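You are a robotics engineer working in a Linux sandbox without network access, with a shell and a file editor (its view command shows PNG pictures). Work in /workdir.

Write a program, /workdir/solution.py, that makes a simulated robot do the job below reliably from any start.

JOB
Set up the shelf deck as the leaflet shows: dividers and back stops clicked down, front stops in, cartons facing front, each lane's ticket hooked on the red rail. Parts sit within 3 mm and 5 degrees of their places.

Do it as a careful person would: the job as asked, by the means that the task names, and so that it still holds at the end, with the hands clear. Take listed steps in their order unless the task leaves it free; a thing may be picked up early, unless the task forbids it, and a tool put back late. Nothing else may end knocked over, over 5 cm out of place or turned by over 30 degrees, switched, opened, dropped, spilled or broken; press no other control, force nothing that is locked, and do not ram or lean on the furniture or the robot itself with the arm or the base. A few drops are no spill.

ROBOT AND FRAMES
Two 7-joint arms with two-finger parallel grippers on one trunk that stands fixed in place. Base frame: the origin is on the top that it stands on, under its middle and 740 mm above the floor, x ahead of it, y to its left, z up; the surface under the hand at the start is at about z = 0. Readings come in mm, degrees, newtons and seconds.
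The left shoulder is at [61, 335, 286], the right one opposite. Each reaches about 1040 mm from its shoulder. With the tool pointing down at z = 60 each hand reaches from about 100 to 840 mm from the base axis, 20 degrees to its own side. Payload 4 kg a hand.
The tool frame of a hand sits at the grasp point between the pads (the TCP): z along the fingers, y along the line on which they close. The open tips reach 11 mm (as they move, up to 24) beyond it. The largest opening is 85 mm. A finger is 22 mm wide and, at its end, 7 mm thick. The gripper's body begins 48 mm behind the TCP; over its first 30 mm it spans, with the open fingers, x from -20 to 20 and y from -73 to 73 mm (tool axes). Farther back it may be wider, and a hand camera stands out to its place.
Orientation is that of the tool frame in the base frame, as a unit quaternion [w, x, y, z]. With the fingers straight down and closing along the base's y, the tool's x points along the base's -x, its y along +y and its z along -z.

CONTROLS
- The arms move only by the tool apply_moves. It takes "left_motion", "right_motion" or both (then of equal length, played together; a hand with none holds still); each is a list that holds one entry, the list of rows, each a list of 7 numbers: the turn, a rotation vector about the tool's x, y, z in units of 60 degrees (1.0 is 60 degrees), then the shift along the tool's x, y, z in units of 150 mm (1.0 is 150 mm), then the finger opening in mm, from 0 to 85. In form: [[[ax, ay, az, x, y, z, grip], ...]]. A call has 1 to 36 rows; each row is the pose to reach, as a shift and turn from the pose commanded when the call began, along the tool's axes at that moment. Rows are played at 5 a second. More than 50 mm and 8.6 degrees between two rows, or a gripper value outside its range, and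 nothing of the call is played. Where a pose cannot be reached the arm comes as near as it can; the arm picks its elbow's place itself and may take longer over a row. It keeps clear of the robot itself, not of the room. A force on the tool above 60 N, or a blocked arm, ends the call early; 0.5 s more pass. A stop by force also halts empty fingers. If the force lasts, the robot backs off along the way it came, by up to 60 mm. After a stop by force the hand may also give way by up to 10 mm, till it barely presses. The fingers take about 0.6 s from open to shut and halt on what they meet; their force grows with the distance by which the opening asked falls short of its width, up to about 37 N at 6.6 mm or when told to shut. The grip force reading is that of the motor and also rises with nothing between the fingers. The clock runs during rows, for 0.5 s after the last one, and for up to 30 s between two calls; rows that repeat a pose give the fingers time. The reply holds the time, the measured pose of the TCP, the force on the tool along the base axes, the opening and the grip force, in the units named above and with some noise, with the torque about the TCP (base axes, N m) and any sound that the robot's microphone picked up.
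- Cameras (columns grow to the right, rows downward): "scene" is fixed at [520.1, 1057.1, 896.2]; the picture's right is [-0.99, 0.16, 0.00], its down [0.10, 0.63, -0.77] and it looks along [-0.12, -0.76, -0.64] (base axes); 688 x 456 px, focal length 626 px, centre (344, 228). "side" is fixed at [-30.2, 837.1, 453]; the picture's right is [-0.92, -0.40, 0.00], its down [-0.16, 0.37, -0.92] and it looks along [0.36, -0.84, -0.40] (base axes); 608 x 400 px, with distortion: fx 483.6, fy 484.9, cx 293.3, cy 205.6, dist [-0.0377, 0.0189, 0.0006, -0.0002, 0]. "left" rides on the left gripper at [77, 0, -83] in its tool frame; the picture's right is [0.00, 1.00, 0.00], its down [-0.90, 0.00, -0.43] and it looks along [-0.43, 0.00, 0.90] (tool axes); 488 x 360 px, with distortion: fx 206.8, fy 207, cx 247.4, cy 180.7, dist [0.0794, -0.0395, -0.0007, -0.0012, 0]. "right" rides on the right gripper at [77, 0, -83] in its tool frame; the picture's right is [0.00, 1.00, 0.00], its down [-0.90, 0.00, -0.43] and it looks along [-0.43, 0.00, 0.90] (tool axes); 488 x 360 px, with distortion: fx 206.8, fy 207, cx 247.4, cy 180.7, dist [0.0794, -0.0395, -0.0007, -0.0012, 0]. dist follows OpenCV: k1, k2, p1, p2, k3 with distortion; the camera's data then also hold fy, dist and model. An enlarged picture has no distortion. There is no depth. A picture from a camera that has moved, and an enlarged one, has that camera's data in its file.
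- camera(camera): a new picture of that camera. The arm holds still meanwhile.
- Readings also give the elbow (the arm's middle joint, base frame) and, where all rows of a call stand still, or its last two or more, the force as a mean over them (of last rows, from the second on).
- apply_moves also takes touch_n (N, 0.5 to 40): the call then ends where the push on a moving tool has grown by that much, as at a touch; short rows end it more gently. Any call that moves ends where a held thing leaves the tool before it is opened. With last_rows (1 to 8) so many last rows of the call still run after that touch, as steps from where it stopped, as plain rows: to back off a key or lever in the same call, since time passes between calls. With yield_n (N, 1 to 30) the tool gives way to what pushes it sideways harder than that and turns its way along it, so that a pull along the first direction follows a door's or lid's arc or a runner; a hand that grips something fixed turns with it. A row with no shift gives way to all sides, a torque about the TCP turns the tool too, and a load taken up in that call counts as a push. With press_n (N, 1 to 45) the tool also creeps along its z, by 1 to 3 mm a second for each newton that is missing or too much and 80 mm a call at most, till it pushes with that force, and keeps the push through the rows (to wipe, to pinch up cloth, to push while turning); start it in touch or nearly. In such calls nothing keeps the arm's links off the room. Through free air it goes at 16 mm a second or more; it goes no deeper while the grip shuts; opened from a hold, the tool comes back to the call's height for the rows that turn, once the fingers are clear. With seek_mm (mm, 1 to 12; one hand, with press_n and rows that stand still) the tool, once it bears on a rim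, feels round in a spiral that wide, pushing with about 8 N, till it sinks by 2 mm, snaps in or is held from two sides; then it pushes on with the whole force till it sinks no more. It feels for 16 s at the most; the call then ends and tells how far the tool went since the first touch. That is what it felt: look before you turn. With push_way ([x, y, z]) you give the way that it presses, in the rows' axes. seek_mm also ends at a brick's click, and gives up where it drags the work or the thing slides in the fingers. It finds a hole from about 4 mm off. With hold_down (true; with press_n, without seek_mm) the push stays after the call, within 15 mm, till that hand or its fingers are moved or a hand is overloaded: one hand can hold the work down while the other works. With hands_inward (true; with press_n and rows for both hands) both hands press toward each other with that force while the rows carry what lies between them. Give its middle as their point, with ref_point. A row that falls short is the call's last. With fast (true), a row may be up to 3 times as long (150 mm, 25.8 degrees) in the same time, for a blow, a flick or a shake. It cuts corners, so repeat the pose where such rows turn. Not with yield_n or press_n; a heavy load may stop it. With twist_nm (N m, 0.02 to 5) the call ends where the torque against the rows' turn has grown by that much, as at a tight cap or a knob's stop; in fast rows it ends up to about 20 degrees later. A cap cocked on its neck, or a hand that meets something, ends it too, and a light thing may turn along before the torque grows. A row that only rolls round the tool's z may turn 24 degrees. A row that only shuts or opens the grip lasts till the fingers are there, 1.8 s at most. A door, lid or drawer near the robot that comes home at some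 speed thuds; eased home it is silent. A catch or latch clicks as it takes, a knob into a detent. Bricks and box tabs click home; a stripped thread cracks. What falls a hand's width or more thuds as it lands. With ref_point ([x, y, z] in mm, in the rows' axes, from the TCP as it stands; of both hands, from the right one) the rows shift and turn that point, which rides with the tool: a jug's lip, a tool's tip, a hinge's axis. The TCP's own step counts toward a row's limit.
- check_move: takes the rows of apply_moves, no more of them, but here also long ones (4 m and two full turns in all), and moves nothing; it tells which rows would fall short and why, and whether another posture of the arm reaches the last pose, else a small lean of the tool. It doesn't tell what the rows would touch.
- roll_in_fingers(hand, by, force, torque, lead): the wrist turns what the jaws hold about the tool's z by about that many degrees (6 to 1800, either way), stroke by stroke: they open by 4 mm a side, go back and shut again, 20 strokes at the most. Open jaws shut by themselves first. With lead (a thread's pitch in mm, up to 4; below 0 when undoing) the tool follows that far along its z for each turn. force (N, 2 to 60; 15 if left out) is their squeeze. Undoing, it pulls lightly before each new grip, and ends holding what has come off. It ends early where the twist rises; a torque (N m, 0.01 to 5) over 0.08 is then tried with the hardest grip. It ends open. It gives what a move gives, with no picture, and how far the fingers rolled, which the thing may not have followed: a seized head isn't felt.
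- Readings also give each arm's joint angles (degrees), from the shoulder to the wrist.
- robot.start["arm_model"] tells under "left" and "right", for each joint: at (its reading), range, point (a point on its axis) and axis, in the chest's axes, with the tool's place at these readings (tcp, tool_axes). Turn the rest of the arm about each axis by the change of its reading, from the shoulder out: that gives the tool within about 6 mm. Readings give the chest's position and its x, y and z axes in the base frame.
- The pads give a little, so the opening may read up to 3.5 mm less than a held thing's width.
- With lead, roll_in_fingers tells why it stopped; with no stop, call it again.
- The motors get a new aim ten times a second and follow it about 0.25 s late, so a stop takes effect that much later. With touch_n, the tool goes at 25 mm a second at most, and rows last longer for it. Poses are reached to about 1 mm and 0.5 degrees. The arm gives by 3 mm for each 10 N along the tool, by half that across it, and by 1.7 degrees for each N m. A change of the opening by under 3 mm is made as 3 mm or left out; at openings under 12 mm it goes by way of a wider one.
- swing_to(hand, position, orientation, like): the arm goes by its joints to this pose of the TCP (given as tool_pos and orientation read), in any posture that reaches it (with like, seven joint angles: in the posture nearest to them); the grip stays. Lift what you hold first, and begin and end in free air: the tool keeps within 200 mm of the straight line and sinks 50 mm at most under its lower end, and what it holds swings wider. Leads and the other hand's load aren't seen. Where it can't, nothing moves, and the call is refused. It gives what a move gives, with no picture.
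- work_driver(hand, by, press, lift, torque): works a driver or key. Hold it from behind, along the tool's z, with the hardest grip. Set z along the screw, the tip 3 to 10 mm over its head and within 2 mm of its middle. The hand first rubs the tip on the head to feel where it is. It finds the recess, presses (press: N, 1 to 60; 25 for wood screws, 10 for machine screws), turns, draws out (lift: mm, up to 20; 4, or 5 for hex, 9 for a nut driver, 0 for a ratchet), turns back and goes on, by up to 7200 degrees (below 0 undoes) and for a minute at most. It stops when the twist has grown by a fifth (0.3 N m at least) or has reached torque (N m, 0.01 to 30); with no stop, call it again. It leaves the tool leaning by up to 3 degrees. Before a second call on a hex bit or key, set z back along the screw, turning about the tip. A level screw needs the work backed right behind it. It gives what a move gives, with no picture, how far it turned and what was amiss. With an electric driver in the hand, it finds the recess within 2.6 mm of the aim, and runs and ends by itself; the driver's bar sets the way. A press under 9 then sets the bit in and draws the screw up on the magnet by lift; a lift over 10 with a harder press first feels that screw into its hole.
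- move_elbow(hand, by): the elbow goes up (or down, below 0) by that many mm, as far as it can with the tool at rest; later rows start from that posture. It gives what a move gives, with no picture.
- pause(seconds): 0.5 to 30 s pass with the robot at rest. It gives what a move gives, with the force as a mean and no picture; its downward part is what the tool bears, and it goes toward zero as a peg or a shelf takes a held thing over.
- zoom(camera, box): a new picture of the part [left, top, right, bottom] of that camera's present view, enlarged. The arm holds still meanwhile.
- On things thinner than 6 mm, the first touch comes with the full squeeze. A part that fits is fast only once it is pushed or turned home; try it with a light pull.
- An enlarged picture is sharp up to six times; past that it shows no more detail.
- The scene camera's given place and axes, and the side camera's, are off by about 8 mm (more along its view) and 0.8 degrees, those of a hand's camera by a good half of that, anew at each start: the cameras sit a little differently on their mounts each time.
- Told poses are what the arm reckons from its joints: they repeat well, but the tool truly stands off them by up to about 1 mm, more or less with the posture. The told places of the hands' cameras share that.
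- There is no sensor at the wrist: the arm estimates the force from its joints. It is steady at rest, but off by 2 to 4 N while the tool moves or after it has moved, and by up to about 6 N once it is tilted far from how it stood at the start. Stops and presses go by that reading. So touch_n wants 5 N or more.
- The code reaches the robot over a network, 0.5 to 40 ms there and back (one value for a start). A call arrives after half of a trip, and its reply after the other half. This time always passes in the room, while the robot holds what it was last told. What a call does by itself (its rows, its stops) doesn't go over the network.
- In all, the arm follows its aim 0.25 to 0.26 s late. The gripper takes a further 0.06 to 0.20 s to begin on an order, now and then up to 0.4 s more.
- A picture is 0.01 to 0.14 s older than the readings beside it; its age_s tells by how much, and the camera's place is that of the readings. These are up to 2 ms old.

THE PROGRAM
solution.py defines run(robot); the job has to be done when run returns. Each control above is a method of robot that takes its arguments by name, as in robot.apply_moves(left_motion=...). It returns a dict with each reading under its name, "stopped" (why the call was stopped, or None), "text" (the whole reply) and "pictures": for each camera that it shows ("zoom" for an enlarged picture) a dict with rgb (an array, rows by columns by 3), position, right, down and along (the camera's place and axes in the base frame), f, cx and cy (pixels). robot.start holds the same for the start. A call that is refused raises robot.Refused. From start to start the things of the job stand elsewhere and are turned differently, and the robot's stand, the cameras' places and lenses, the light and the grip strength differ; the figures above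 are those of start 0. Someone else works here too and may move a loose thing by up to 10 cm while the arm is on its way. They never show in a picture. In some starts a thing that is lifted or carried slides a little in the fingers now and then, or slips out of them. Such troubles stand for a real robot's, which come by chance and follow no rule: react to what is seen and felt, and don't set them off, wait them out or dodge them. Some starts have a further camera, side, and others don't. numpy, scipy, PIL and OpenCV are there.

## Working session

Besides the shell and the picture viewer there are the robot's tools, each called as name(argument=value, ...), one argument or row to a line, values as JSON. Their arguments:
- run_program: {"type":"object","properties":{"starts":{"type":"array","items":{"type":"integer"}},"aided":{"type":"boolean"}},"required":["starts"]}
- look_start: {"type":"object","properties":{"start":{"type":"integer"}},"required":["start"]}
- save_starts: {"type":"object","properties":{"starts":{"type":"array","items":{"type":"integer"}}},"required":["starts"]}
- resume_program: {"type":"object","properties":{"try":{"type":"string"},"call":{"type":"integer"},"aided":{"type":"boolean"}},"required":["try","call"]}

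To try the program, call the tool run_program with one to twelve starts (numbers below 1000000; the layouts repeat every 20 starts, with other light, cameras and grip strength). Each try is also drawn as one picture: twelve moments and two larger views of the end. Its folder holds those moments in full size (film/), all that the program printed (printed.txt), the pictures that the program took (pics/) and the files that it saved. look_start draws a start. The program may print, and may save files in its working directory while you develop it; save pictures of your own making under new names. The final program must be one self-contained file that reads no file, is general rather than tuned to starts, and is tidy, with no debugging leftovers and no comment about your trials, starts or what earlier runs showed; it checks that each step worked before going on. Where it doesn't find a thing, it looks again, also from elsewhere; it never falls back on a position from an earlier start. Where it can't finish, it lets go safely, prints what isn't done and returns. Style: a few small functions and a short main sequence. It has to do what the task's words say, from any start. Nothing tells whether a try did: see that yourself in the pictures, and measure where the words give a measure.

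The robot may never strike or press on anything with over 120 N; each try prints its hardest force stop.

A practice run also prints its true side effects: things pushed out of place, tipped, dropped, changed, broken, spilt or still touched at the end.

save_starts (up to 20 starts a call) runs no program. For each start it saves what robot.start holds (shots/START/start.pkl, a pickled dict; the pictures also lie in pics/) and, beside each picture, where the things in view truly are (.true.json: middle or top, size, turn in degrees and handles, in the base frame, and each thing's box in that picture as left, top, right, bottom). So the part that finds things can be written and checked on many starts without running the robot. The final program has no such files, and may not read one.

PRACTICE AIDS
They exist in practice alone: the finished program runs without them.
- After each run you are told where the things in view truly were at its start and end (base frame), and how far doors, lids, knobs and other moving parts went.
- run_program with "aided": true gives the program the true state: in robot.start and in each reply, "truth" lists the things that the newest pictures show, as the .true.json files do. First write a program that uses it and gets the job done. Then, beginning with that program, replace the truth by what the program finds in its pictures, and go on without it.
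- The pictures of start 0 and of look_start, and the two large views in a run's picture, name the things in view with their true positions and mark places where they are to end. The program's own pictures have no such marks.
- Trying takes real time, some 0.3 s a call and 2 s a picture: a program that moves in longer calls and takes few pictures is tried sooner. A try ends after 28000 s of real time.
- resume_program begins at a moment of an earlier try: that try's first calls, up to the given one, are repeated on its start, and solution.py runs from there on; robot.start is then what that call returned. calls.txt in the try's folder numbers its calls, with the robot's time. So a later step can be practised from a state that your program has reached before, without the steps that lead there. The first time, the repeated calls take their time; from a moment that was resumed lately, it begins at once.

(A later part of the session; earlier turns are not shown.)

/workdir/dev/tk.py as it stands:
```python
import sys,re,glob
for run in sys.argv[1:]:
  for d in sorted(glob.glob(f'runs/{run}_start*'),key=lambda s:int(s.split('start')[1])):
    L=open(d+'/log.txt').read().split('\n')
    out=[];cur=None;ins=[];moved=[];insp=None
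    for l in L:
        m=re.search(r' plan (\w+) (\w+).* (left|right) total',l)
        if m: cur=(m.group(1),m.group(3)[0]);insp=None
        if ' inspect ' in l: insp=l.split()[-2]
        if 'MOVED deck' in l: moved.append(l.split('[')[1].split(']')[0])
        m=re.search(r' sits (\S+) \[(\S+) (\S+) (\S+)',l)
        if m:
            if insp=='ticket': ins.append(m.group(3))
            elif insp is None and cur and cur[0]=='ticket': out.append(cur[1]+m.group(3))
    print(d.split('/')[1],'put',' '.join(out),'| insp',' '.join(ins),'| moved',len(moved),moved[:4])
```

run_program(
  starts=[100,99,97,42,57,105,106,107,108,109,110,111],
)

```text
start 100: the program ran to its end; ended at 1137 s after 719 calls; force stops 0; side effects: none; picture: runs/039_start100/film.png
truly, at the start (base frame, mm): front stop middle [304.0, -169.0, 28.0], turned -76.0 degrees; serum carton middle [538.0, -181.0, 50.0], turned -91.0 degrees; serum carton middle [613.0, -150.0, 50.0], turned -68.0 degrees; price ticket middle [199.0, -210.0, 39.0], turned -103.0 degrees; front stop middle [323.0, -244.0, 28.0], turned -76.0 degrees; serum carton middle [431.0, -123.0, 50.0], turned -97.0 degrees; serum carton middle [561.0, -275.0, 50.0], turned -96.0 degrees; price ticket middle [181.0, -286.0, 39.0], turned -103.0 degrees; front stop middle [343.0, -320.0, 28.0], turned -76.0 degrees; serum carton middle [415.0, -251.0, 50.0], turned -73.0 degrees; serum carton middle [498.0, -48.0, 50.0], turned -72.0 degrees; price ticket middle [217.0, -134.0, 39.0], turned -103.0 degrees; lane divider middle [229.0, 238.0, 29.0], turned -106.0 degrees; lane divider middle [223.0, 304.0, 29.0], turned -94.0 degrees; lane divider middle [310.0, 345.0, 29.0], turned -90.0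 degrees; lane divider middle [267.0, 406.0, 29.0], turned -107.0 degrees
truly, at the end (base frame, mm): front stop middle [291.0, 134.0, 45.0], turned 90.0 degrees; serum carton middle [346.0, 134.0, 84.0], turned -90.0 degrees; serum carton middle [310.0, 135.0, 84.0], turned -90.0 degrees; price ticket middle [269.0, 134.0, 43.0], turned -90.0 degrees; front stop middle [291.0, 7.0, 45.0], turned 90.0 degrees; serum carton middle [346.0, 69.0, 84.0], turned -90.0 degrees; serum carton middle [312.0, 71.0, 84.0], turned -90.0 degrees; price ticket middle [268.0, 70.0, 43.0], turned -90.0 degrees; front stop middle [291.0, 70.0, 45.0], turned -90.0 degrees; serum carton middle [346.0, 7.0, 84.0], turned -90.0 degrees; serum carton middle [311.0, 7.0, 84.0], turned -90.0 degrees; price ticket middle [268.0, 6.0, 43.0], turned -90.0 degrees; lane divider middle [353.0, 38.0, 63.0], turned -90.0 degrees; lane divider middle [353.0, -26.0, 63.0], turned -90.0 degrees; lane divider middle [353.0, 166.0, 63.0], turned -90.0 degrees; lane divider middle [353.0, 102.0, 63.0], turned -90.0 degrees

start 99: the program ran to its end; ended at 1071 s after 677 calls; force stops 0; side effects: none; picture: runs/039_start99/film.png
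truly, at the start (base frame, mm): front stop middle [295.0, -105.0, 28.0], turned -88.0 degrees; serum carton middle [433.0, -292.0, 50.0], turned -90.0 degrees; serum carton middle [490.0, -195.0, 50.0], turned -117.0 degrees; price ticket middle [225.0, -230.0, 39.0], turned -92.0 degrees; front stop middle [298.0, -183.0, 28.0], turned -88.0 degrees; serum carton middle [498.0, -26.0, 50.0], turned -99.0 degrees; serum carton middle [559.0, -277.0, 50.0], turned -101.0 degrees; price ticket middle [222.0, -308.0, 39.0], turned -92.0 degrees; front stop middle [301.0, -261.0, 28.0], turned -88.0 degrees; serum carton middle [412.0, -194.0, 50.0], turned -71.0 degrees; serum carton middle [482.0, -114.0, 50.0], turned -98.0 degrees; price ticket middle [228.0, -152.0, 39.0], turned -92.0 degrees; lane divider middle [305.0, 218.0, 29.0], turned -93.0 degrees; lane divider middle [245.0, 291.0, 29.0], turned -88.0 degrees; lane divider middle [282.0, 357.0, 29.0], turned -86.0 degrees; lane divider middle [334.0, 421.0, 29.0], turned -67.0 degrees
truly, at the end (base frame, mm): front stop middle [290.0, 134.0, 45.0], turned -90.0 degrees; serum carton middle [346.0, 134.0, 84.0], turned -90.0 degrees; serum carton middle [311.0, 133.0, 84.0], turned -90.0 degrees; price ticket middle [268.0, 134.0, 43.0], turned -90.0 degrees; front stop middle [291.0, 70.0, 45.0], turned -90.0 degrees; serum carton middle [346.0, 69.0, 84.0], turned -90.0 degrees; serum carton middle [311.0, 70.0, 84.0], turned -90.0 degrees; price ticket middle [268.0, 70.0, 43.0], turned -90.0 degrees; front stop middle [291.0, 7.0, 45.0], turned 90.0 degrees; serum carton middle [346.0, 6.0, 84.0], turned -90.0 degrees; serum carton middle [310.0, 5.0, 84.0], turned -90.0 degrees; price ticket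 middle [268.0, 7.0, 43.0], turned -90.0 degrees; lane divider middle [353.0, -26.0, 63.0], turned -90.0 degrees; lane divider middle [353.0, 38.0, 63.0], turned -90.0 degrees; lane divider middle [353.0, 102.0, 63.0], turned -90.0 degrees; lane divider middle [353.0, 166.0, 63.0], turned -90.0 degrees

start 97: the program ran to its end; ended at 1122 s after 717 calls; force stops 0; side effects: none; picture: runs/039_start97/film.png
truly, at the start (base frame, mm): front stop middle [295.0, -151.0, 28.0], turned -96.0 degrees; serum carton middle [406.0, -329.0, 50.0], turned -78.0 degrees; serum carton middle [554.0, -177.0, 50.0], turned -91.0 degrees; price ticket middle [153.0, -145.0, 39.0], turned -119.0 degrees; front stop middle [287.0, -229.0, 28.0], turned -96.0 degrees; serum carton middle [401.0, -116.0, 50.0], turned -119.0 degrees; serum carton middle [495.0, -313.0, 50.0], turned -84.0 degrees; price ticket middle [116.0, -214.0, 39.0], turned -119.0 degrees; front stop middle [278.0, -306.0, 28.0], turned -96.0 degrees; serum carton middle [419.0, -247.0, 50.0], turned -104.0 degrees; serum carton middle [479.0, -140.0, 50.0], turned -56.0 degrees; price ticket middle [190.0, -77.0, 39.0], turned -119.0 degrees; lane divider middle [343.0, 253.0, 29.0], turned -96.0 degrees; lane divider middle [296.0, 307.0, 29.0], turned -89.0 degrees; lane divider middle [293.0, 349.0, 29.0], turned -86.0 degrees; lane divider middle [273.0, 402.0, 29.0], turned -85.0 degrees
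truly, at the end (base frame, mm): front stop middle [291.0, 134.0, 45.0], turned -90.0 degrees; serum carton middle [310.0, 134.0, 84.0], turned -90.0 degrees; serum carton middle [347.0, 135.0, 84.0], turned -90.0 degrees; price ticket middle [269.0, 133.0, 43.0], turned -90.0 degrees; front stop middle [291.0, 70.0, 45.0], turned -89.0 degrees; serum carton middle [347.0, 70.0, 84.0], turned -89.0 degrees; serum carton middle [311.0, 71.0, 84.0], turned -89.0 degrees; price ticket middle [268.0, 69.0, 43.0], turned -90.0 degrees; front stop middle [291.0, 6.0, 45.0], turned -90.0 degrees; serum carton middle [311.0, 6.0, 84.0], turned -90.0 degrees; serum carton middle [347.0, 6.0, 84.0], turned -90.0 degrees; price ticket middle [269.0, 5.0, 43.0], turned -90.0 degrees; lane divider middle [353.0, 166.0, 63.0], turned -90.0 degrees; lane divider middle [353.0, 102.0, 63.0], turned -90.0 degrees; lane divider middle [353.0, 38.0, 63.0], turned -90.0 degrees; lane divider middle [353.0, -26.0, 63.0], turned -90.0 degrees

start 42: the program ran to its end; ended at 1221 s after 764 calls; force stops 0; side effects: none; picture: runs/039_start42/film.png
truly, at the start (base frame, mm): front stop middle [292.0, -139.0, 28.0], turned -82.0 degrees; serum carton middle [380.0, -343.0, 50.0], turned -80.0 degrees; serum carton middle [598.0, -152.0, 50.0], turned -119.0 degrees; price ticket middle [175.0, -136.0, 39.0], turned -101.0 degrees; front stop middle [303.0, -217.0, 28.0], turned -82.0 degrees; serum carton middle [403.0, -123.0, 50.0], turned -103.0 degrees; serum carton middle [586.0, -256.0, 50.0], turned -82.0 degrees; price ticket middle [159.0, -212.0, 39.0], turned -101.0 degrees; front stop middle [313.0, -294.0, 28.0], turned -82.0 degrees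; serum carton middle [501.0, -212.0, 50.0], turned -66.0 degrees; serum carton middle [516.0, -64.0, 50.0], turned -95.0 degrees; price ticket middle [190.0, -60.0, 39.0], turned -101.0 degrees; lane divider middle [222.0, 251.0, 29.0], turned -82.0 degrees; lane divider middle [284.0, 302.0, 29.0], turned -89.0 degrees; lane divider middle [281.0, 352.0, 29.0], turned -80.0 degrees; lane divider middle [306.0, 435.0, 29.0], turned -99.0 degrees
truly, at the end (base frame, mm): front stop middle [291.0, 134.0, 45.0], turned -90.0 degrees; serum carton middle [311.0, 135.0, 84.0], turned -90.0 degrees; serum carton middle [347.0, 135.0, 84.0], turned -89.0 degrees; price ticket middle [269.0, 134.0, 43.0], turned -90.0 degrees; front stop middle [291.0, 70.0, 45.0], turned 90.0 degrees; serum carton middle [348.0, 70.0, 84.0], turned -90.0 degrees; serum carton middle [312.0, 71.0, 84.0], turned -88.0 degrees; price ticket middle [268.0, 71.0, 43.0], turned -90.0 degrees; front stop middle [291.0, 6.0, 45.0], turned -90.0 degrees; serum carton middle [347.0, 6.0, 84.0], turned -90.0 degrees; serum carton middle [311.0, 7.0, 84.0], turned -90.0 degrees; price ticket middle [269.0, 5.0, 43.0], turned -90.0 degrees; lane divider middle [353.0, -26.0, 63.0], turned -90.0 degrees; lane divider middle [353.0, 102.0, 63.0], turned -90.0 degrees; lane divider middle [353.0, 38.0, 63.0], turned -90.0 degrees; lane divider middle [353.0, 166.0, 63.0], turned -90.0 degrees

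start 57: the program ran to its end; ended at 1065 s after 675 calls; force stops 0; side effects: none; picture: runs/039_start57/film.png
truly, at the start (base frame, mm): front stop middle [295.0, -151.0, 28.0], turned -96.0 degrees; serum carton middle [406.0, -329.0, 50.0], turned -78.0 degrees; serum carton middle [554.0, -177.0, 50.0], turned -91.0 degrees; price ticket middle [153.0, -145.0, 39.0], turned -119.0 degrees; front stop middle [287.0, -229.0, 28.0], turned -96.0 degrees; serum carton middle [401.0, -116.0, 50.0], turned -119.0 degrees; serum carton middle [495.0, -313.0, 50.0], turned -84.0 degrees; price ticket middle [116.0, -214.0, 39.0], turned -119.0 degrees; front stop middle [278.0, -306.0, 28.0], turned -96.0 degrees; serum carton middle [419.0, -247.0, 50.0], turned -104.0 degrees; serum carton middle [479.0, -140.0, 50.0], turned -56.0 degrees; price ticket middle [190.0, -77.0, 39.0], turned -119.0 degrees; lane divider middle [343.0, 253.0, 29.0], turned -96.0 degrees; lane divider middle [296.0, 307.0, 29.0], turned -89.0 degrees; lane divider middle [293.0, 349.0, 29.0], turned -86.0 degrees; lane divider middle [273.0, 402.0, 29.0], turned -85.0 degrees
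truly, at the end (base frame, mm): front stop middle [291.0, 134.0, 45.0], turned -90.0 degrees; serum carton middle [310.0, 134.0, 84.0], turned -90.0 degrees; serum carton middle [346.0, 134.0, 84.0], turned -90.0 degrees; price ticket middle [269.0, 134.0, 43.0], turned -90.0 degrees; front stop middle [291.0, 70.0, 45.0], turned -90.0 degrees; serum carton middle [346.0, 71.0, 84.0], turned -90.0 degrees; serum carton middle [311.0, 69.0, 84.0], turned -90.0 degrees; price ticket middle [268.0, 71.0, 43.0], turned -90.0 degrees; front stop middle [291.0, 6.0, 45.0], turned -90.0 degrees; serum carton middle [310.0, 7.0, 84.0], turned -90.0 degrees; serum carton middle [346.0, 6.0, 84.0], turned -90.0 degrees; price ticket middle [269.0, 5.0, 43.0], turned -90.0 degrees; lane divider middle [353.0, 166.0, 63.0], turned -90.0 degrees; lane divider middle [353.0, 102.0, 63.0], turned -90.0 degrees; lane divider middle [353.0, 38.0, 63.0], turned -90.0 degrees; lane divider middle [353.0, -26.0, 63.0], turned -90.0 degrees

start 105: the program ran to its end; ended at 1258 s after 817 calls; force stops 0; side effects: none; picture: runs/039_start105/film.png
truly, at the start (base frame, mm): front stop middle [330.0, -177.0, 28.0], turned -97.0 degrees; serum carton middle [396.0, -342.0, 50.0], turned -95.0 degrees; serum carton middle [586.0, -186.0, 50.0], turned -66.0 degrees; price ticket middle [178.0, -130.0, 39.0], turned -70.0 degrees; front stop middle [320.0, -255.0, 28.0], turned -97.0 degrees; serum carton middle [424.0, -105.0, 50.0], turned -67.0 degrees; serum carton middle [472.0, -249.0, 50.0], turned -118.0 degrees; price ticket middle [205.0, -203.0, 39.0], turned -70.0 degrees; front stop middle [311.0, -332.0, 28.0], turned -97.0 degrees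; serum carton middle [396.0, -211.0, 50.0], turned -81.0 degrees; serum carton middle [493.0, -37.0, 50.0], turned -94.0 degrees; price ticket middle [151.0, -57.0, 39.0], turned -70.0 degrees; lane divider middle [233.0, 235.0, 29.0], turned -104.0 degrees; lane divider middle [272.0, 306.0, 29.0], turned -89.0 degrees; lane divider middle [330.0, 347.0, 29.0], turned -90.0 degrees; lane divider middle [196.0, 386.0, 29.0], turned -89.0 degrees
truly, at the end (base frame, mm): front stop middle [291.0, 6.0, 45.0], turned -90.0 degrees; serum carton middle [310.0, 134.0, 84.0], turned -90.0 degrees; serum carton middle [347.0, 134.0, 84.0], turned -90.0 degrees; price ticket middle [268.0, 134.0, 43.0], turned -90.0 degrees; front stop middle [291.0, 134.0, 45.0], turned -90.0 degrees; serum carton middle [311.0, 70.0, 84.0], turned -90.0 degrees; serum carton middle [347.0, 70.0, 84.0], turned -90.0 degrees; price ticket middle [268.0, 70.0, 43.0], turned -90.0 degrees; front stop middle [291.0, 70.0, 45.0], turned -90.0 degrees; serum carton middle [311.0, 5.0, 84.0], turned -91.0 degrees; serum carton middle [347.0, 5.0, 84.0], turned -90.0 degrees; price ticket middle [269.0, 6.0, 43.0], turned -91.0 degrees; lane divider middle [353.0, 38.0, 63.0], turned -90.0 degrees; lane divider middle [353.0, 102.0, 63.0], turned -90.0 degrees; lane divider middle [353.0, 166.0, 63.0], turned -90.0 degrees; lane divider middle [353.0, -26.0, 63.0], turned -90.0 degrees

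start 106: the program ran to its end; ended at 1215 s after 779 calls; force stops 0; side effects: none; picture: runs/039_start106/film.png
truly, at the start (base frame, mm): front stop middle [332.0, -26.0, 28.0], turned -91.0 degrees; serum carton middle [403.0, -199.0, 50.0], turned -125.0 degrees; serum carton middle [483.0, -116.0, 50.0], turned -87.0 degrees; price ticket middle [148.0, -75.0, 39.0], turned -61.0 degrees; front stop middle [330.0, -104.0, 28.0], turned -91.0 degrees; serum carton middle [483.0, 100.0, 50.0], turned -87.0 degrees; serum carton middle [561.0, -209.0, 50.0], turned -94.0 degrees; price ticket middle [186.0, -144.0, 39.0], turned -61.0 degrees; front stop middle [329.0, -182.0, 28.0], turned -91.0 degrees; serum carton middle [398.0, -13.0, 50.0], turned -114.0 degrees; serum carton middle [488.0, -25.0, 50.0], turned -104.0 degrees; price ticket middle [111.0, -7.0, 39.0], turned -61.0 degrees; lane divider middle [295.0, 325.0, 29.0], turned -89.0 degrees; lane divider middle [340.0, 363.0, 29.0], turned -90.0 degrees; lane divider middle [322.0, 432.0, 29.0], turned -91.0 degrees; lane divider middle [289.0, 512.0, 29.0], turned -113.0 degrees
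truly, at the end (base frame, mm): front stop middle [291.0, 106.0, 45.0], turned -90.0 degrees; serum carton middle [311.0, 235.0, 84.0], turned -90.0 degrees; serum carton middle [347.0, 235.0, 84.0], turned -91.0 degrees; price ticket middle [269.0, 233.0, 43.0], turned -90.0 degrees; front stop middle [291.0, 234.0, 45.0], turned -90.0 degrees; serum carton middle [347.0, 170.0, 84.0], turned -90.0 degrees; serum carton middle [312.0, 169.0, 84.0], turned -90.0 degrees; price ticket middle [269.0, 170.0, 43.0], turned -90.0 degrees; front stop middle [291.0, 170.0, 45.0], turned -90.0 degrees; serum carton middle [347.0, 106.0, 84.0], turned -90.0 degrees; serum carton middle [311.0, 106.0, 84.0], turned -90.0 degrees; price ticket middle [269.0, 107.0, 43.0], turned -90.0 degrees; lane divider middle [353.0, 74.0, 63.0], turned -90.0 degrees; lane divider middle [353.0, 138.0, 63.0], turned -90.0 degrees; lane divider middle [353.0, 266.0, 63.0], turned -90.0 degrees; lane divider middle [353.0, 202.0, 63.0], turned -90.0 degrees

start 107: the program ran to its end; ended at 1098 s after 711 calls; force stops 0; side effects: none; picture: runs/039_start107/film.png
truly, at the start (base frame, mm): front stop middle [273.0, -34.0, 28.0], turned -100.0 degrees; serum carton middle [345.0, -116.0, 50.0], turned -101.0 degrees; serum carton middle [572.0, -105.0, 50.0], turned -100.0 degrees; price ticket middle [127.0, 12.0, 39.0], turned -86.0 degrees; front stop middle [259.0, -111.0, 28.0], turned -100.0 degrees; serum carton middle [376.0, 1.0, 50.0], turned -76.0 degrees; serum carton middle [453.0, -183.0, 50.0], turned -105.0 degrees; price ticket middle [133.0, -65.0, 39.0], turned -86.0 degrees; front stop middle [245.0, -188.0, 28.0], turned -100.0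 degrees; serum carton middle [434.0, 10.0, 50.0], turned -90.0 degrees; serum carton middle [435.0, -74.0, 50.0], turned -90.0 degrees; price ticket middle [121.0, 90.0, 39.0], turned -86.0 degrees; lane divider middle [320.0, 356.0, 29.0], turned -91.0 degrees; lane divider middle [298.0, 399.0, 29.0], turned -90.0 degrees; lane divider middle [345.0, 459.0, 29.0], turned -93.0 degrees; lane divider middle [317.0, 527.0, 29.0], turned -72.0 degrees
truly, at the end (base frame, mm): front stop middle [291.0, 234.0, 45.0], turned -90.0 degrees; serum carton middle [347.0, 234.0, 84.0], turned -90.0 degrees; serum carton middle [311.0, 233.0, 84.0], turned -90.0 degrees; price ticket middle [268.0, 233.0, 43.0], turned -90.0 degrees; front stop middle [291.0, 170.0, 45.0], turned -90.0 degrees; serum carton middle [346.0, 170.0, 84.0], turned -90.0 degrees; serum carton middle [310.0, 171.0, 84.0], turned -91.0 degrees; price ticket middle [268.0, 169.0, 43.0], turned -89.0 degrees; front stop middle [291.0, 105.0, 45.0], turned -90.0 degrees; serum carton middle [347.0, 106.0, 84.0], turned -90.0 degrees; serum carton middle [311.0, 105.0, 84.0], turned -90.0 degrees; price ticket middle [268.0, 106.0, 43.0], turned -90.0 degrees; lane divider middle [353.0, 138.0, 63.0], turned -90.0 degrees; lane divider middle [353.0, 74.0, 63.0], turned -90.0 degrees; lane divider middle [353.0, 202.0, 63.0], turned -90.0 degrees; lane divider middle [353.0, 266.0, 63.0], turned -90.0 degrees

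start 108: the program ran to its end; ended at 1128 s after 703 calls; force stops 0; side effects: none; picture: runs/039_start108/film.png
truly, at the start (base frame, mm): front stop middle [298.0, -153.0, 28.0], turned -85.0 degrees; serum carton middle [385.0, -332.0, 50.0], turned -98.0 degrees; serum carton middle [576.0, -191.0, 50.0], turned -72.0 degrees; price ticket middle [226.0, -189.0, 39.0], turned -84.0 degrees; front stop middle [305.0, -231.0, 28.0], turned -85.0 degrees; serum carton middle [377.0, -98.0, 50.0], turned -90.0 degrees; serum carton middle [510.0, -333.0, 50.0], turned -121.0 degrees; price ticket middle [234.0, -266.0, 39.0], turned -84.0 degrees; front stop middle [313.0, -309.0, 28.0], turned -85.0 degrees; serum carton middle [432.0, -207.0, 50.0], turned -66.0 degrees; serum carton middle [482.0, -127.0, 50.0], turned -55.0 degrees; price ticket middle [217.0, -111.0, 39.0], turned -84.0 degrees; lane divider middle [202.0, 235.0, 29.0], turned -71.0 degrees; lane divider middle [347.0, 305.0, 29.0], turned -94.0 degrees; lane divider middle [291.0, 355.0, 29.0], turned -84.0 degrees; lane divider middle [303.0, 417.0, 29.0], turned -83.0 degrees
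truly, at the end (base frame, mm): front stop middle [291.0, 134.0, 45.0], turned -90.0 degrees; serum carton middle [310.0, 134.0, 84.0], turned -90.0 degrees; serum carton middle [347.0, 135.0, 84.0], turned -90.0 degrees; price ticket middle [268.0, 134.0, 43.0], turned -90.0 degrees; front stop middle [291.0, 70.0, 45.0], turned 90.0 degrees; serum carton middle [347.0, 70.0, 84.0], turned -89.0 degrees; serum carton middle [312.0, 70.0, 84.0], turned -87.0 degrees; price ticket middle [268.0, 70.0, 43.0], turned -90.0 degrees; front stop middle [291.0, 6.0, 45.0], turned -90.0 degrees; serum carton middle [347.0, 6.0, 84.0], turned -90.0 degrees; serum carton middle [311.0, 6.0, 84.0], turned -90.0 degrees; price ticket middle [269.0, 6.0, 43.0], turned -90.0 degrees; lane divider middle [353.0, -26.0, 63.0], turned -90.0 degrees; lane divider middle [353.0, 166.0, 63.0], turned -90.0 degrees; lane divider middle [353.0, 38.0, 63.0], turned -90.0 degrees; lane divider middle [353.0, 102.0, 63.0], turned -90.0 degrees

start 109: the program ran to its end; ended at 1377 s after 913 calls; force stops 1, the hardest at 60 N; side effects: none; picture: runs/039_start109/film.png
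truly, at the start (base frame, mm): front stop middle [308.0, -136.0, 28.0], turned -95.0 degrees; serum carton middle [426.0, -272.0, 50.0], turned -90.0 degrees; serum carton middle [544.0, -159.0, 50.0], turned -70.0 degrees; price ticket middle [194.0, -143.0, 39.0], turned -70.0 degrees; front stop middle [301.0, -214.0, 28.0], turned -95.0 degrees; serum carton middle [488.0, 15.0, 50.0], turned -92.0 degrees; serum carton middle [483.0, -316.0, 50.0], turned -102.0 degrees; price ticket middle [220.0, -216.0, 39.0], turned -70.0 degrees; front stop middle [294.0, -291.0, 28.0], turned -95.0 degrees; serum carton middle [464.0, -185.0, 50.0], turned 166.0 degrees; serum carton middle [416.0, -110.0, 50.0], turned -76.0 degrees; price ticket middle [167.0, -70.0, 39.0], turned -70.0 degrees; lane divider middle [295.0, 220.0, 29.0], turned -88.0 degrees; lane divider middle [328.0, 287.0, 29.0], turned -87.0 degrees; lane divider middle [230.0, 325.0, 29.0], turned -90.0 degrees; lane divider middle [312.0, 418.0, 29.0], turned -93.0 degrees
truly, at the end (base frame, mm): front stop middle [291.0, 134.0, 45.0], turned -89.0 degrees; serum carton middle [347.0, 135.0, 84.0], turned -89.0 degrees; serum carton middle [311.0, 134.0, 84.0], turned -89.0 degrees; price ticket middle [269.0, 133.0, 43.0], turned -89.0 degrees; front stop middle [292.0, 70.0, 45.0], turned -89.0 degrees; serum carton middle [347.0, 71.0, 84.0], turned -89.0 degrees; serum carton middle [311.0, 71.0, 84.0], turned -90.0 degrees; price ticket middle [270.0, 70.0, 43.0], turned -89.0 degrees; front stop middle [294.0, 6.0, 45.0], turned -89.0 degrees; serum carton middle [314.0, 7.0, 84.0], turned -89.0 degrees; serum carton middle [349.0, 7.0, 84.0], turned -89.0 degrees; price ticket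 middle [271.0, 5.0, 43.0], turned -89.0 degrees; lane divider middle [356.0, -25.0, 63.0], turned -89.0 degrees; lane divider middle [353.0, 167.0, 63.0], turned -89.0 degrees; lane divider middle [355.0, 39.0, 63.0], turned -89.0 degrees; lane divider middle [354.0, 103.0, 63.0], turned -89.0 degrees

start 110: the program ran to its end; ended at 1190 s after 721 calls; force stops 0; side effects: none; picture: runs/039_start110/film.png
truly, at the start (base frame, mm): front stop middle [316.0, -138.0, 28.0], turned -80.0 degrees; serum carton middle [405.0, -314.0, 50.0], turned -96.0 degrees; serum carton middle [495.0, -206.0, 50.0], turned -100.0 degrees; price ticket middle [187.0, -224.0, 39.0], turned -71.0 degrees; front stop middle [329.0, -214.0, 28.0], turned -80.0 degrees; serum carton middle [411.0, -121.0, 50.0], turned -106.0 degrees; serum carton middle [531.0, -302.0, 50.0], turned -93.0 degrees; price ticket middle [212.0, -298.0, 39.0], turned -71.0 degrees; front stop middle [342.0, -291.0, 28.0], turned -80.0 degrees; serum carton middle [417.0, -207.0, 50.0], turned -103.0 degrees; serum carton middle [489.0, -5.0, 50.0], turned -99.0 degrees; price ticket middle [162.0, -150.0, 39.0], turned -71.0 degrees; lane divider middle [223.0, 222.0, 29.0], turned -101.0 degrees; lane divider middle [244.0, 284.0, 29.0], turned -93.0 degrees; lane divider middle [333.0, 326.0, 29.0], turned -90.0 degrees; lane divider middle [317.0, 434.0, 29.0], turned -64.0 degrees
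truly, at the end (base frame, mm): front stop middle [291.0, 134.0, 45.0], turned -90.0 degrees; serum carton middle [310.0, 133.0, 84.0], turned -90.0 degrees; serum carton middle [347.0, 134.0, 84.0], turned -90.0 degrees; price ticket middle [269.0, 133.0, 43.0], turned -90.0 degrees; front stop middle [290.0, 70.0, 45.0], turned 90.0 degrees; serum carton middle [347.0, 70.0, 84.0], turned -90.0 degrees; serum carton middle [310.0, 68.0, 84.0], turned -91.0 degrees; price ticket middle [269.0, 69.0, 43.0], turned -90.0 degrees; front stop middle [290.0, 6.0, 45.0], turned 90.0 degrees; serum carton middle [311.0, 7.0, 84.0], turned -90.0 degrees; serum carton middle [347.0, 5.0, 84.0], turned -90.0 degrees; price ticket middle [269.0, 5.0, 43.0], turned -90.0 degrees; lane divider middle [353.0, 38.0, 63.0], turned -90.0 degrees; lane divider middle [353.0, -26.0, 63.0], turned -90.0 degrees; lane divider middle [353.0, 166.0, 63.0], turned -90.0 degrees; lane divider middle [353.0, 102.0, 63.0], turned -90.0 degrees

start 111: the program ran to its end; ended at 1311 s after 857 calls; force stops 0; side effects: none; picture: runs/039_start111/film.png
truly, at the start (base frame, mm): front stop middle [263.0, -110.0, 28.0], turned -91.0 degrees; serum carton middle [366.0, -246.0, 50.0], turned -91.0 degrees; serum carton middle [491.0, -166.0, 50.0], turned -100.0 degrees; price ticket middle [182.0, -170.0, 39.0], turned -94.0 degrees; front stop middle [261.0, -188.0, 28.0], turned -91.0 degrees; serum carton middle [333.0, -61.0, 50.0], turned -112.0 degrees; serum carton middle [483.0, -265.0, 50.0], turned -94.0 degrees; price ticket middle [176.0, -248.0, 39.0], turned -94.0 degrees; front stop middle [260.0, -266.0, 28.0], turned -91.0 degrees; serum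 carton middle [348.0, -162.0, 50.0], turned -100.0 degrees; serum carton middle [407.0, -63.0, 50.0], turned -107.0 degrees; price ticket middle [188.0, -92.0, 39.0], turned -94.0 degrees; lane divider middle [212.0, 304.0, 29.0], turned -86.0 degrees; lane divider middle [266.0, 354.0, 29.0], turned -96.0 degrees; lane divider middle [260.0, 395.0, 29.0], turned -90.0 degrees; lane divider middle [197.0, 472.0, 29.0], turned -115.0 degrees
truly, at the end (base frame, mm): front stop middle [241.0, 184.0, 45.0], turned -90.0 degrees; serum carton middle [261.0, 184.0, 84.0], turned -90.0 degrees; serum carton middle [297.0, 184.0, 84.0], turned -90.0 degrees; price ticket middle [219.0, 184.0, 43.0], turned -90.0 degrees; front stop middle [241.0, 119.0, 45.0], turned -90.0 degrees; serum carton middle [297.0, 119.0, 84.0], turned -90.0 degrees; serum carton middle [261.0, 121.0, 84.0], turned -89.0 degrees; price ticket middle [219.0, 120.0, 43.0], turned -90.0 degrees; front stop middle [241.0, 55.0, 45.0], turned -90.0 degrees; serum carton middle [261.0, 56.0, 84.0], turned -89.0 degrees; serum carton middle [297.0, 56.0, 84.0], turned -90.0 degrees; price ticket middle [219.0, 55.0, 43.0], turned -90.0 degrees; lane divider middle [303.0, 88.0, 63.0], turned -90.0 degrees; lane divider middle [303.0, 152.0, 63.0], turned -90.0 degrees; lane divider middle [303.0, 216.0, 63.0], turned -90.0 degrees; lane divider middle [303.0, 24.0, 63.0], turned -90.0 degrees
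```

```bash
cd /workdir; cp -r dev/src dev/src_039; python3 dev/tk.py 039; python3 dev/ev.py 039 | cut -c1-600; grep -n "STOPPED\|HELD\|TROUBLE\|MOVED\|SLIPPED\|FOUND" runs/039_start109/log.txt | cut -c1-330
```

```text
039_start42 put l0.37 l-0.33 l0.61 | insp -0.60 0.67 0.37 | moved 0 []
039_start57 put l-0.60 l-0.72 l0.40 | insp -0.72 0.42 -0.02 | moved 0 []
039_start97 put l-0.52 l-0.92 l-0.09 | insp -1.03 -0.12 -0.63 | moved 0 []
039_start99 put l-0.43 l0.22 l-0.21 | insp 0.40 -0.24 -0.22 | moved 0 []
039_start100 put l-0.51 l-0.28 l-0.42 | insp 0.24 -0.44 -0.59 | moved 0 []
039_start105 put l-0.05 l0.30 l0.14 | insp 0.09 -0.13 -0.20 | moved 0 []
039_start106 put r-0.50 r0.69 l0.47 | insp 0.96 0.67 -0.14 | moved 0 []
039_start107 put r-0.65 r0.06 l-0.63 | insp 0.21 -0.61 -0.25 | moved 3 ['0.24 -0.50 0.34', '-0.20 0.09 -0.33', '0.00 0.51 0.33']
039_start108 put l0.03 l0.42 l-0.18 | insp 0.26 0.16 0.47 | moved 0 []
039_start109 put l-0.58 l0.01 l-0.14 | insp -0.08 0.16 -0.17 | moved 2 ['1.29 1.27 0.67', '-0.23 -0.01 0.30']
039_start110 put l-0.52 l-0.56 l-0.66 | insp -0.62 -0.80 -0.72 | moved 0 []
039_start111 put l-0.07 l-0.39 l-0.01 | insp 0.04 -0.55 -0.07 | moved 0 []
== 039_start100 inspect 0.3 0.5 0.9 1.1 0.8 1.3 1.6 1.4 0.8
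  front stop: c355:R2 seek NOTIN R7 ok
== 039_start105 inspect 1.6 0.4 0.3 0.3 1.5 1.1 1.2 0.9 1.3
  front stop: c334:R3 NOGET L8 seek ok
  front stop: ASIDE-carton L4 BLOCKED c466:found(383,310,0 p0 r0) R1 ok
== 039_start106 inspect 1.1 1.2 0.8 0.6 0.5 1.3 0.8 1.9 0.9
  front stop: ASIDE-carton L2 BLOCKED c434:found(384,409,0 p0 r0) L1 ok
== 039_start107 inspect 0.7 0.7 0.3 1.1 1.1 0.8 1.4 0.9 1.3
== 039_start108 inspect 0.7 0.5 0.6 1.0 0.9 1.1 0.8 1.3 0.7
== 039_start109 inspect 0.3 0.2 0.3 0.9 0.9 1.6 0.8 0.9 1.0
  divider: c142:L1 seek NOTIN L6 deck(1,1,0.7) seek NOTIN L16 ok
  divider: c226:L3 c235:STOP[stopped in row 4 (left hand): the force on the tool passed its] SLIP(299,220,83) c277:found(299,213,0 p0 r0) R8 seek ok
  back stop: c313:L0 empty MISS c380:found(444,398,0 p0 r0) L0 ok
  back stop: c438:L0 SLIP(426,394,100) c503:found(444,396,0 p0 r0) L0 ok
== 039_start110 inspect 0.8 0.9 0.9 1.0 0.9 0.9 2.0 1.3 0.6
== 039_start111 inspect 0.7 0.6 0.6 0.5 0.6 1.1 1.4 0.7 1.2
  ticket pink: c620:R17 NOGET R29 NOWAY ASIDE-ticket R10 BLOCKED c717:found(447,-239,4 p90 r180) L40H ok
== 039_start42 inspect 0.9 0.9 0.6 1.4 0.8 1.5 1.2 1.5 1.2
  front stop: c367:R2 SLIP(311,-245,181) c421:found(326,-257,21 p-65 r175) L31H ok
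== 039_start57 inspect 0.9 0.5 0.4 1.0 1.0 1.1 0.9 1.5 1.1
== 039_start97 inspect 1.2 0.6 0.8 0.8 0.9 1.1 1.6 1.6 1.4
  ticket green: c601:L7 NOGET R11 NOWAY L12 NOWAY R23 NOWAY L23 ok
== 039_start99 inspect 0.5 0.4 0.5 1.6 0.6 1.0 0.7 1.2 0.9
144: 521 c171 225.6 TROUBLE the divider does not go in
160: 549 c187 234.9 MOVED deck 0.66 [1.29 1.27 0.67]
164: 571 c191 247.6    STOPPED stopped in row 3 (left hand): it sank and bears again, or is held from two sides; the commanded pose is now the measured one
166: 572 c192 248.7 TROUBLE the divider does not go in
197: 680 c235 304.3    STOPPED stopped in row 4 (left hand): the force on the tool passed its limit at 60 N (the readings are from after the stop); the commanded pose is now the measured one
198: 680 c235 304.3   SLIPPED [298.7 219.7 82.9 2.20 10.0 -179.8] 0.00 37.8
199: 680 c235 304.3 TROUBLE a divider is not where it was
218: 815 c277 355.8 FOUND AGAIN divider [299.3 213.3 0.00 179.3 0.00 0.00] 0.43
246: 970 c326 459.1 TROUBLE a back stop is not where it was
277:1115 c380 518.1 FOUND AGAIN back stop [443.7 397.7 0.00 6.2 0.00 0.00] 0.84
304:1255 c424 592.7 MOVED deck 0.66 [-0.23 -0.01 0.30]
320:1332 c447 628.2    STOPPED stopped in row 5 (left hand): the held thing left the tool; the commanded pose is now the measured one
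321:1332 c447 628.2   SLIPPED [425.6 393.7 100.0 -83.7 9.7 -179.9] 0.00 38.0
322:1332 c447 628.2 TROUBLE a back stop is not where it was
350:1517 c503 689.9 FOUND AGAIN back stop [443.8 396.3 0.00 6.1 0.00 0.00] 0.85
```

```bash
cd /workdir; sed -n '128,200p' runs/039_start109/log.txt | cut -c1-240; sed -n '236,248p' runs/039_start109/log.txt | cut -c1-240; sed -n '310,322p' runs/039_start109/log.txt | cut -c1-240
```

```text
 467 c155 202.4    check: right hand would fall short: row 15, 16, 17, 18, 19 (row 15: joint 6, 7 at its end (1 is at the shoulder); short by 3.0 mm and 74.0 degrees; another posture of the arm reaches the last pose)
 468 c156 202.4    check: right hand would fall short: row 15, 16, 17, 18, 19 (row 15: joint 7 at its end (1 is at the shoulder); short by 3.0 mm and 82.0 degrees; another posture of the arm reaches the last pose)
 469 c157 202.4    check: right hand would fall short: row 15, 16, 17, 18, 19, 20 (row 15: joint 6, 7 at its end (1 is at the shoulder); short by 2.0 mm and 55.0 degrees; another posture of the arm reaches the last pose)
 470 c158 202.4    check: right hand would fall short: row 15, 16, 17, 18, 19, 20 (row 15: joint 6, 7 at its end (1 is at the shoulder); short by 2.0 mm and 55.0 degrees; another posture of the arm reaches the last pose)
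 471 c159 202.4    check: right hand would fall short: row 15, 16, 17, 18, 19, 20 (row 15: joint 6, 7 at its end (1 is at the shoulder); short by 1.0 mm and 66.0 degrees; another posture of the arm reaches the last pose)
 472 c160 202.4    check: right hand would fall short: row 14, 15, 16, 17, 18 (row 14: joint 6, 7 at its end (1 is at the shoulder); short by 1.0 mm and 46.0 degrees; another posture of the arm reaches the last pose)
 473 c161 202.4    check: right hand would fall short: row 14, 15, 16, 17, 18 (row 14: joint 6, 7 at its end (1 is at the shoulder); short by 1.0 mm and 46.0 degrees; another posture of the arm reaches the last pose)
 474 c162 202.4    check: right hand would fall short: row 14, 15, 16, 17, 18, 19 (row 14: joint 6, 7 at its end (1 is at the shoulder); short by 1.0 mm and 64.0 degrees; another posture of the arm reaches the last pose)
 474 c163 202.4    check: right hand would fall short: row 15, 16, 17, 18, 19 (row 15: joint 6, 7 at its end (1 is at the shoulder); short by 3.0 mm and 79.0 degrees; another posture of the arm reaches the last pose)
 475 c164 202.4    check: right hand would fall short: row 15, 16, 17, 18, 19 (row 15: joint 6, 7 at its end (1 is at the shoulder); short by 3.0 mm and 79.0 degrees; another posture of the arm reaches the last pose)
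 476 c165 202.4    check: right hand would fall short: row 15, 16, 17, 18, 19 (row 15: joint 6, 7 at its end (1 is at the shoulder); short by 3.0 mm and 87.0 degrees; another posture of the arm reaches the last pose)
 478 c166 202.4    bearings 1 0.78 [0.14 0.04 0.06]
 480 c166 202.4    anchor left 0.77 678 [0.13 0.05 -0.18] [0.09 -0.69 0.01]
 483 c167 202.4   hold 1 0.63 [0.83 -0.15 0.76 0.02 -2.06 -0.03]
 486 c169 206.8   touch 15.6 [0.41 -0.14] [0.70 -0.60 -1.00]
 517 c170 224.5   SOUGHT 7.3 [0.06 1.01] [-11.2 -7.8 9.4]
 521 c171 225.6 TROUBLE the divider does not go in
 522 c171 225.6 plan divider grey [354.3 39.3 41.3 -179.2 -1.29 0.42] left total 5.6 w 3 pick [359.2 39.7 101.2 -179.4 -19.2 0.48] put [350.2 38.0 94.0 -0.01 -18.0 0.02]  crowd 0 0.00
 534 c174 234.9   go left [350.2 38.0 122.0] 39 [0.83 0.38] [29.7 -95.6] [34.7 26.6 -28.6 120.5 50.8 37.4 78.7] 662.9
 535 c175 234.9    check: right hand would fall short: row 14, 15, 16, 17, 18 (row 14: joint 6, 7 at its end (1 is at the shoulder); short by 1.0 mm and 46.0 degrees; another posture of the arm reaches the last pose)
 536 c176 234.9    check: right hand would fall short: row 14, 15, 16, 17, 18 (row 14: joint 6, 7 at its end (1 is at the shoulder); short by 1.0 mm and 46.0 degrees; another posture of the arm reaches the last pose)
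 536 c177 234.9    check: right hand would fall short: row 14, 15, 16, 17, 18, 19 (row 14: joint 6, 7 at its end (1 is at the shoulder); short by 1.0 mm and 64.0 degrees; another posture of the arm reaches the last pose)
 537 c178 234.9    check: right hand would fall short: row 15, 16, 17, 18, 19 (row 15: joint 6, 7 at its end (1 is at the shoulder); short by 2.0 mm and 74.0 degrees; another posture of the arm reaches the last pose)
 538 c179 234.9    check: right hand would fall short: row 15, 16, 17, 18, 19 (row 15: joint 6, 7 at its end (1 is at the shoulder); short by 2.0 mm and 74.0 degrees; another posture of the arm reaches the last pose)
 539 c180 234.9    check: right hand would fall short: row 15, 16, 17, 18, 19 (row 15: joint 7 at its end (1 is at the shoulder); short by 3.0 mm and 82.0 degrees; another posture of the arm reaches the last pose)
 540 c181 234.9    check: right hand would fall short: row 15, 16, 17, 18, 19, 20 (row 15: joint 6, 7 at its end (1 is at the shoulder); short by 1.0 mm and 55.0 degrees; another posture of the arm reaches the last pose)
 541 c182 234.9    check: right hand would fall short: row 15, 16, 17, 18, 19, 20 (row 15: joint 6, 7 at its end (1 is at the shoulder); short by 1.0 mm and 55.0 degrees; another posture of the arm reaches the last pose)
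 542 c183 234.9    check: right hand would fall short: row 15, 16, 17, 18, 19, 20 (row 15: joint 6, 7 at its end (1 is at the shoulder); short by 2.0 mm and 66.0 degrees; another posture of the arm reaches the last pose)
 542 c184 234.9    check: right hand would fall short: row 14, 15, 16, 17, 18 (row 14: joint 6, 7 at its end (1 is at the shoulder); short by 1.0 mm and 49.0 degrees; another posture of the arm reaches the last pose)
 543 c185 234.9    check: right hand would fall short: row 14, 15, 16, 17, 18 (row 14: joint 6, 7 at its end (1 is at the shoulder); short by 1.0 mm and 49.0 degrees; another posture of the arm reaches the last pose)
 544 c186 234.9    check: right hand would fall short: row 14, 15, 16, 17, 18, 19 (row 14: joint 6, 7 at its end (1 is at the shoulder); short by 2.0 mm and 67.0 degrees; another posture of the arm reaches the last pose)
 549 c187 234.9    bearings 1 0.66 [1.29 1.27 0.67]
 549 c187 234.9 MOVED deck 0.66 [1.29 1.27 0.67]
 553 c187 234.9    anchor left 0.73 659 [-0.06 -0.08 0.38] [-0.05 -0.74 0.19]
 556 c188 234.9   hold 1 0.78 [0.41 -0.37 2.34 -0.11 -5.0 -0.10]
 559 c190 239.9   touch 11.1 [0.42 -1.19] [1.90 -0.10 2.30]
 571 c191 247.6    STOPPED stopped in row 3 (left hand): it sank and bears again, or is held from two sides; the commanded pose is now the measured one
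 571 c191 247.6   SOUGHT 4.4 [-0.80 -0.95] [2.00 -0.70 0.40]
 572 c192 248.7 TROUBLE the divider does not go in
 572 c192 248.7 plan divider grey [354.7 38.1 38.3 0.58 -1.87 -0.24] left total 16.3 w 3 pick [350.2 38.8 100.9 0.50 -14.8 -0.30] put [357.8 38.6 96.7 -179.4 -12.9 -0.03]  crowd 0 0.00
 573 c193 248.7    check: left hand would fall short: row 17, 18, 19 (row 17: joint 6, 7 at its end (1 is at the shoulder); short by 2.0 mm and 70.0 degrees; another posture of the arm reaches the last pose)
 574 c194 248.7    check: left hand would fall short: row 18, 19, 20, 21 (row 18: joint 6, 7 at its end (1 is at the shoulder); short by 2.0 mm and 71.0 degrees; another posture of the arm reaches the last pose)
 575 c195 248.7    check: left hand would fall short: row 18, 19, 20 (row 18: joint 6, 7 at its end (1 is at the shoulder); short by 0.0 mm and 70.0 degrees; another posture of the arm reaches the last pose)
 584 c197 254.6   go right [340.0 -400.0 330.0] 25 [0.28 0.16] [77.7 12.8] [-12.6 -2.70 1.40 104.9 0.20 77.7 14.0] 706.1
 586 c198 255.9   unwound right [-0.30 -3.0 13.0 105.2 0.90 77.7 13.2]
 590 c200 258.2   go right [300.0 -700.0 350.0] 8 [1.60 0.31] [85.1 11.5] [-32.2 19.6 37.1 78.2 -11.7 86.3 23.4] 681.1
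 591 c201 258.2    check: left hand would fall short: row 17, 18, 19 (row 17: joint 6, 7 at its end (1 is at the shoulder); short by 2.0 mm and 70.0 degrees; another posture of the arm reaches the last pose)
 592 c202 258.2    check: left hand would fall short: row 18, 19, 20, 21 (row 18: joint 6, 7 at its end (1 is at the shoulder); short by 2.0 mm and 71.0 degrees; another posture of the arm reaches the last pose)
 593 c203 258.2    check: left hand would fall short: row 18, 19, 20 (row 18: joint 6, 7 at its end (1 is at the shoulder); short by 0.0 mm and 70.0 degrees; another posture of the arm reaches the last pose)
 602 c205 265.3   go left [340.0 400.0 330.0] 31 [1.49 0.26] [77.8 -13.0] [-19.2 -2.10 -4.6 104.5 -0.20 77.8 14.8] 706.0
 604 c206 266.8   unwound left [-6.8 -2.70 7.2 104.9 0.40 77.9 14.1]
 609 c208 270.4   go left [357.8 38.6 124.7] 14 [1.38 0.22] [58.9 33.6] [32.5 34.2 -8.3 97.8 -4.4 58.2 -37.7] 634.1
 615 c210 274.4   go right [451.6 -124.5 228.8] 16 [1.12 0.17] [77.5 -52.8] [15.6 31.7 15.9 91.2 -40.0 81.9 -46.2] 642.9
 621 c212 274.4    bearings 2 0.73 [-0.21 -0.44 0.04]
 624 c212 274.4    anchor left 0.76 671 [-0.18 -0.46 -0.22] [0.02 -0.66 -0.19]
 628 c212 274.4    anchor right 0.77 558 [-0.59 0.14 -0.35] [0.00 0.00 0.00]
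 636 c214 274.4   hold 2 0.64 [0.69 0.67 3.2 -0.03 0.53 0.10]
 640 c216 281.3   touch 1.41 [-0.54 -0.26] [1.00 -1.70 2.30]
 645 c218 283.5    heard snap
 645 c218 283.5   pressed True 0.12 [-4.1 3.6 34.0]
 654 c224 289.0    bearings 2 0.76 [-0.31 0.01 0.01]
 655 c224 289.0    anchor left 0.76 747 [-0.37 -0.02 -0.04] [0.20 -0.20 0.03]
 658 c224 289.0    anchor right 0.75 554 [-0.27 0.30 -0.21] [0.59 -0.14 0.35]
 665 c226 289.0   sits 0.67 [0.13 0.04 0.17 -0.03 -0.18 0.10] 0.22 0.21
 665 c226 289.0 plan divider grey [296.1 219.2 0.00 -177.8 0.00 0.00] left total 2.64 w 3 pick [298.2 219.3 58.9 -177.8 -10.0 0.00] put [358.3 -24.8 92.9 -179.3 -10.0 0.02]  crowd 2.32 0.00
 668 c228 295.2   go left [302.5 219.5 145.7] 5 [0.93 0.23] [49.8 19.4] [15.5 15.7 -5.1 124.3 -3.4 49.5 -20.3] 690.9
 671 c231 295.2   seen 0.76 [0.34 0.36 0.06] 0.11
 676 c233 301.0   at [0.42 0.02 0.59 0.18 0.07 0.12] [1.40 -0.10 1.60]
 678 c234 302.5   grip 2.80 41.4 [0.80 -0.40 1.40]
 680 c235 304.3    STOPPED stopped in row 4 (left hand): the force on the tool passed its limit at 60 N (the readings are from after the stop); the commanded pose is now the measured one
 680 c235 304.3   SLIPPED [298.7 219.7 82.9 2.20 10.0 -179.8] 0.00 37.8
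 680 c235 304.3 TROUBLE a divider is not where it was
 688 c239 313.3   go left [241.1 219.7 216.6] 26 [0.65 0.30] [55.9 -147.1] [7.5 -6.2 -21.0 130.1 -2.70 56.0 153.0] 703.9
 922 c305 427.5   pressed True 0.66 [-5.6 -5.9 34.0]
 936 c311 433.4    bearings 2 0.65 [0.29 -0.28 0.26]
 941 c311 433.4    anchor left 0.66 777 [0.14 -0.12 0.33] [0.20 0.11 -0.37]
 946 c311 433.4    anchor right 0.60 712 [0.35 -0.28 0.18] [0.75 0.23 0.15]
 951 c313 433.4   sits 0.70 [-0.46 0.14 0.16 0.04 0.08 0.33] 0.51 0.35
 952 c313 433.4 plan back stop black [487.4 329.0 0.00 29.8 0.00 0.00] left total 0.00 w 4 pick [471.7 320.0 76.1 119.8 0.00 0.00] put [368.2 135.3 110.1 90.7 0.02 -0.02]  crowd 0.00 0.00
 957 c315 445.7   go left [471.7 320.0 144.2] 29 [0.61 0.26] [47.4 -57.6] [-0.70 25.2 -2.90 107.2 1.90 47.4 57.0] 667.1
 960 c318 445.7   seen 0.99 [-0.37 0.11 -0.06] 0.98
 964 c320 451.2   at [0.12 -0.12 0.45 -0.29 0.33 0.09] [1.00 -0.90 1.40]
 966 c322 453.6   grip 0.00 38.1 [0.90 -1.00 1.30]
 970 c326 459.1 TROUBLE a back stop is not where it was
 972 c328 461.6   go left [460.3 281.8 216.6] 9 [0.76 0.58] [59.5 -112.3] [-7.0 19.4 -17.9 101.8 6.6 59.8 106.5] 683.1
 975 c332 464.2   go left [515.5 281.7 216.6] 9 [0.92 0.59] [63.7 -54.1] [2.60 25.2 -4.5 91.3 1.50 63.7 52.9] 667.0
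1288 c430 605.6   pressed True -0.66 [-6.6 5.8 33.6]
1301 c436 610.8    bearings 2 0.66 [0.20 -0.07 -0.01]
1307 c436 610.8    anchor left 0.68 954 [0.23 -0.09 -0.10] [-0.28 -0.04 -0.22]
1314 c436 610.8    anchor right 0.67 1056 [0.09 0.14 0.01] [0.09 0.58 -0.18]
1320 c438 610.8   sits 0.96 [-0.11 -0.19 -0.29 -0.15 -0.01 0.36] 0.37 0.39
1321 c438 610.8 plan back stop black [443.7 397.7 0.00 6.2 0.00 0.00] left total 0.43 w 4 pick [426.1 393.5 75.9 96.2 -10.0 -0.00] put [369.9 5.1 109.9 91.0 -10.0 -0.02]  crowd 0.00 0.00
1323 c440 619.7   go left [426.5 389.2 153.5] 9 [2.01 0.30] [47.5 -74.6] [12.6 21.1 17.7 114.0 5.2 46.3 84.5] 678.0
1326 c443 619.7   seen 0.99 [-0.65 -0.12 -0.05] 0.11
1330 c445 625.3   at [-0.09 -0.38 0.29 -0.08 -0.07 0.08] [0.60 -1.10 2.30]
1331 c446 626.7   grip 3.9 42.1 [0.60 -1.80 2.10]
1332 c447 628.2    STOPPED stopped in row 5 (left hand): the held thing left the tool; the commanded pose is now the measured one
1332 c447 628.2   SLIPPED [425.6 393.7 100.0 -83.7 9.7 -179.9] 0.00 38.0
1332 c447 628.2 TROUBLE a back stop is not where it was
```

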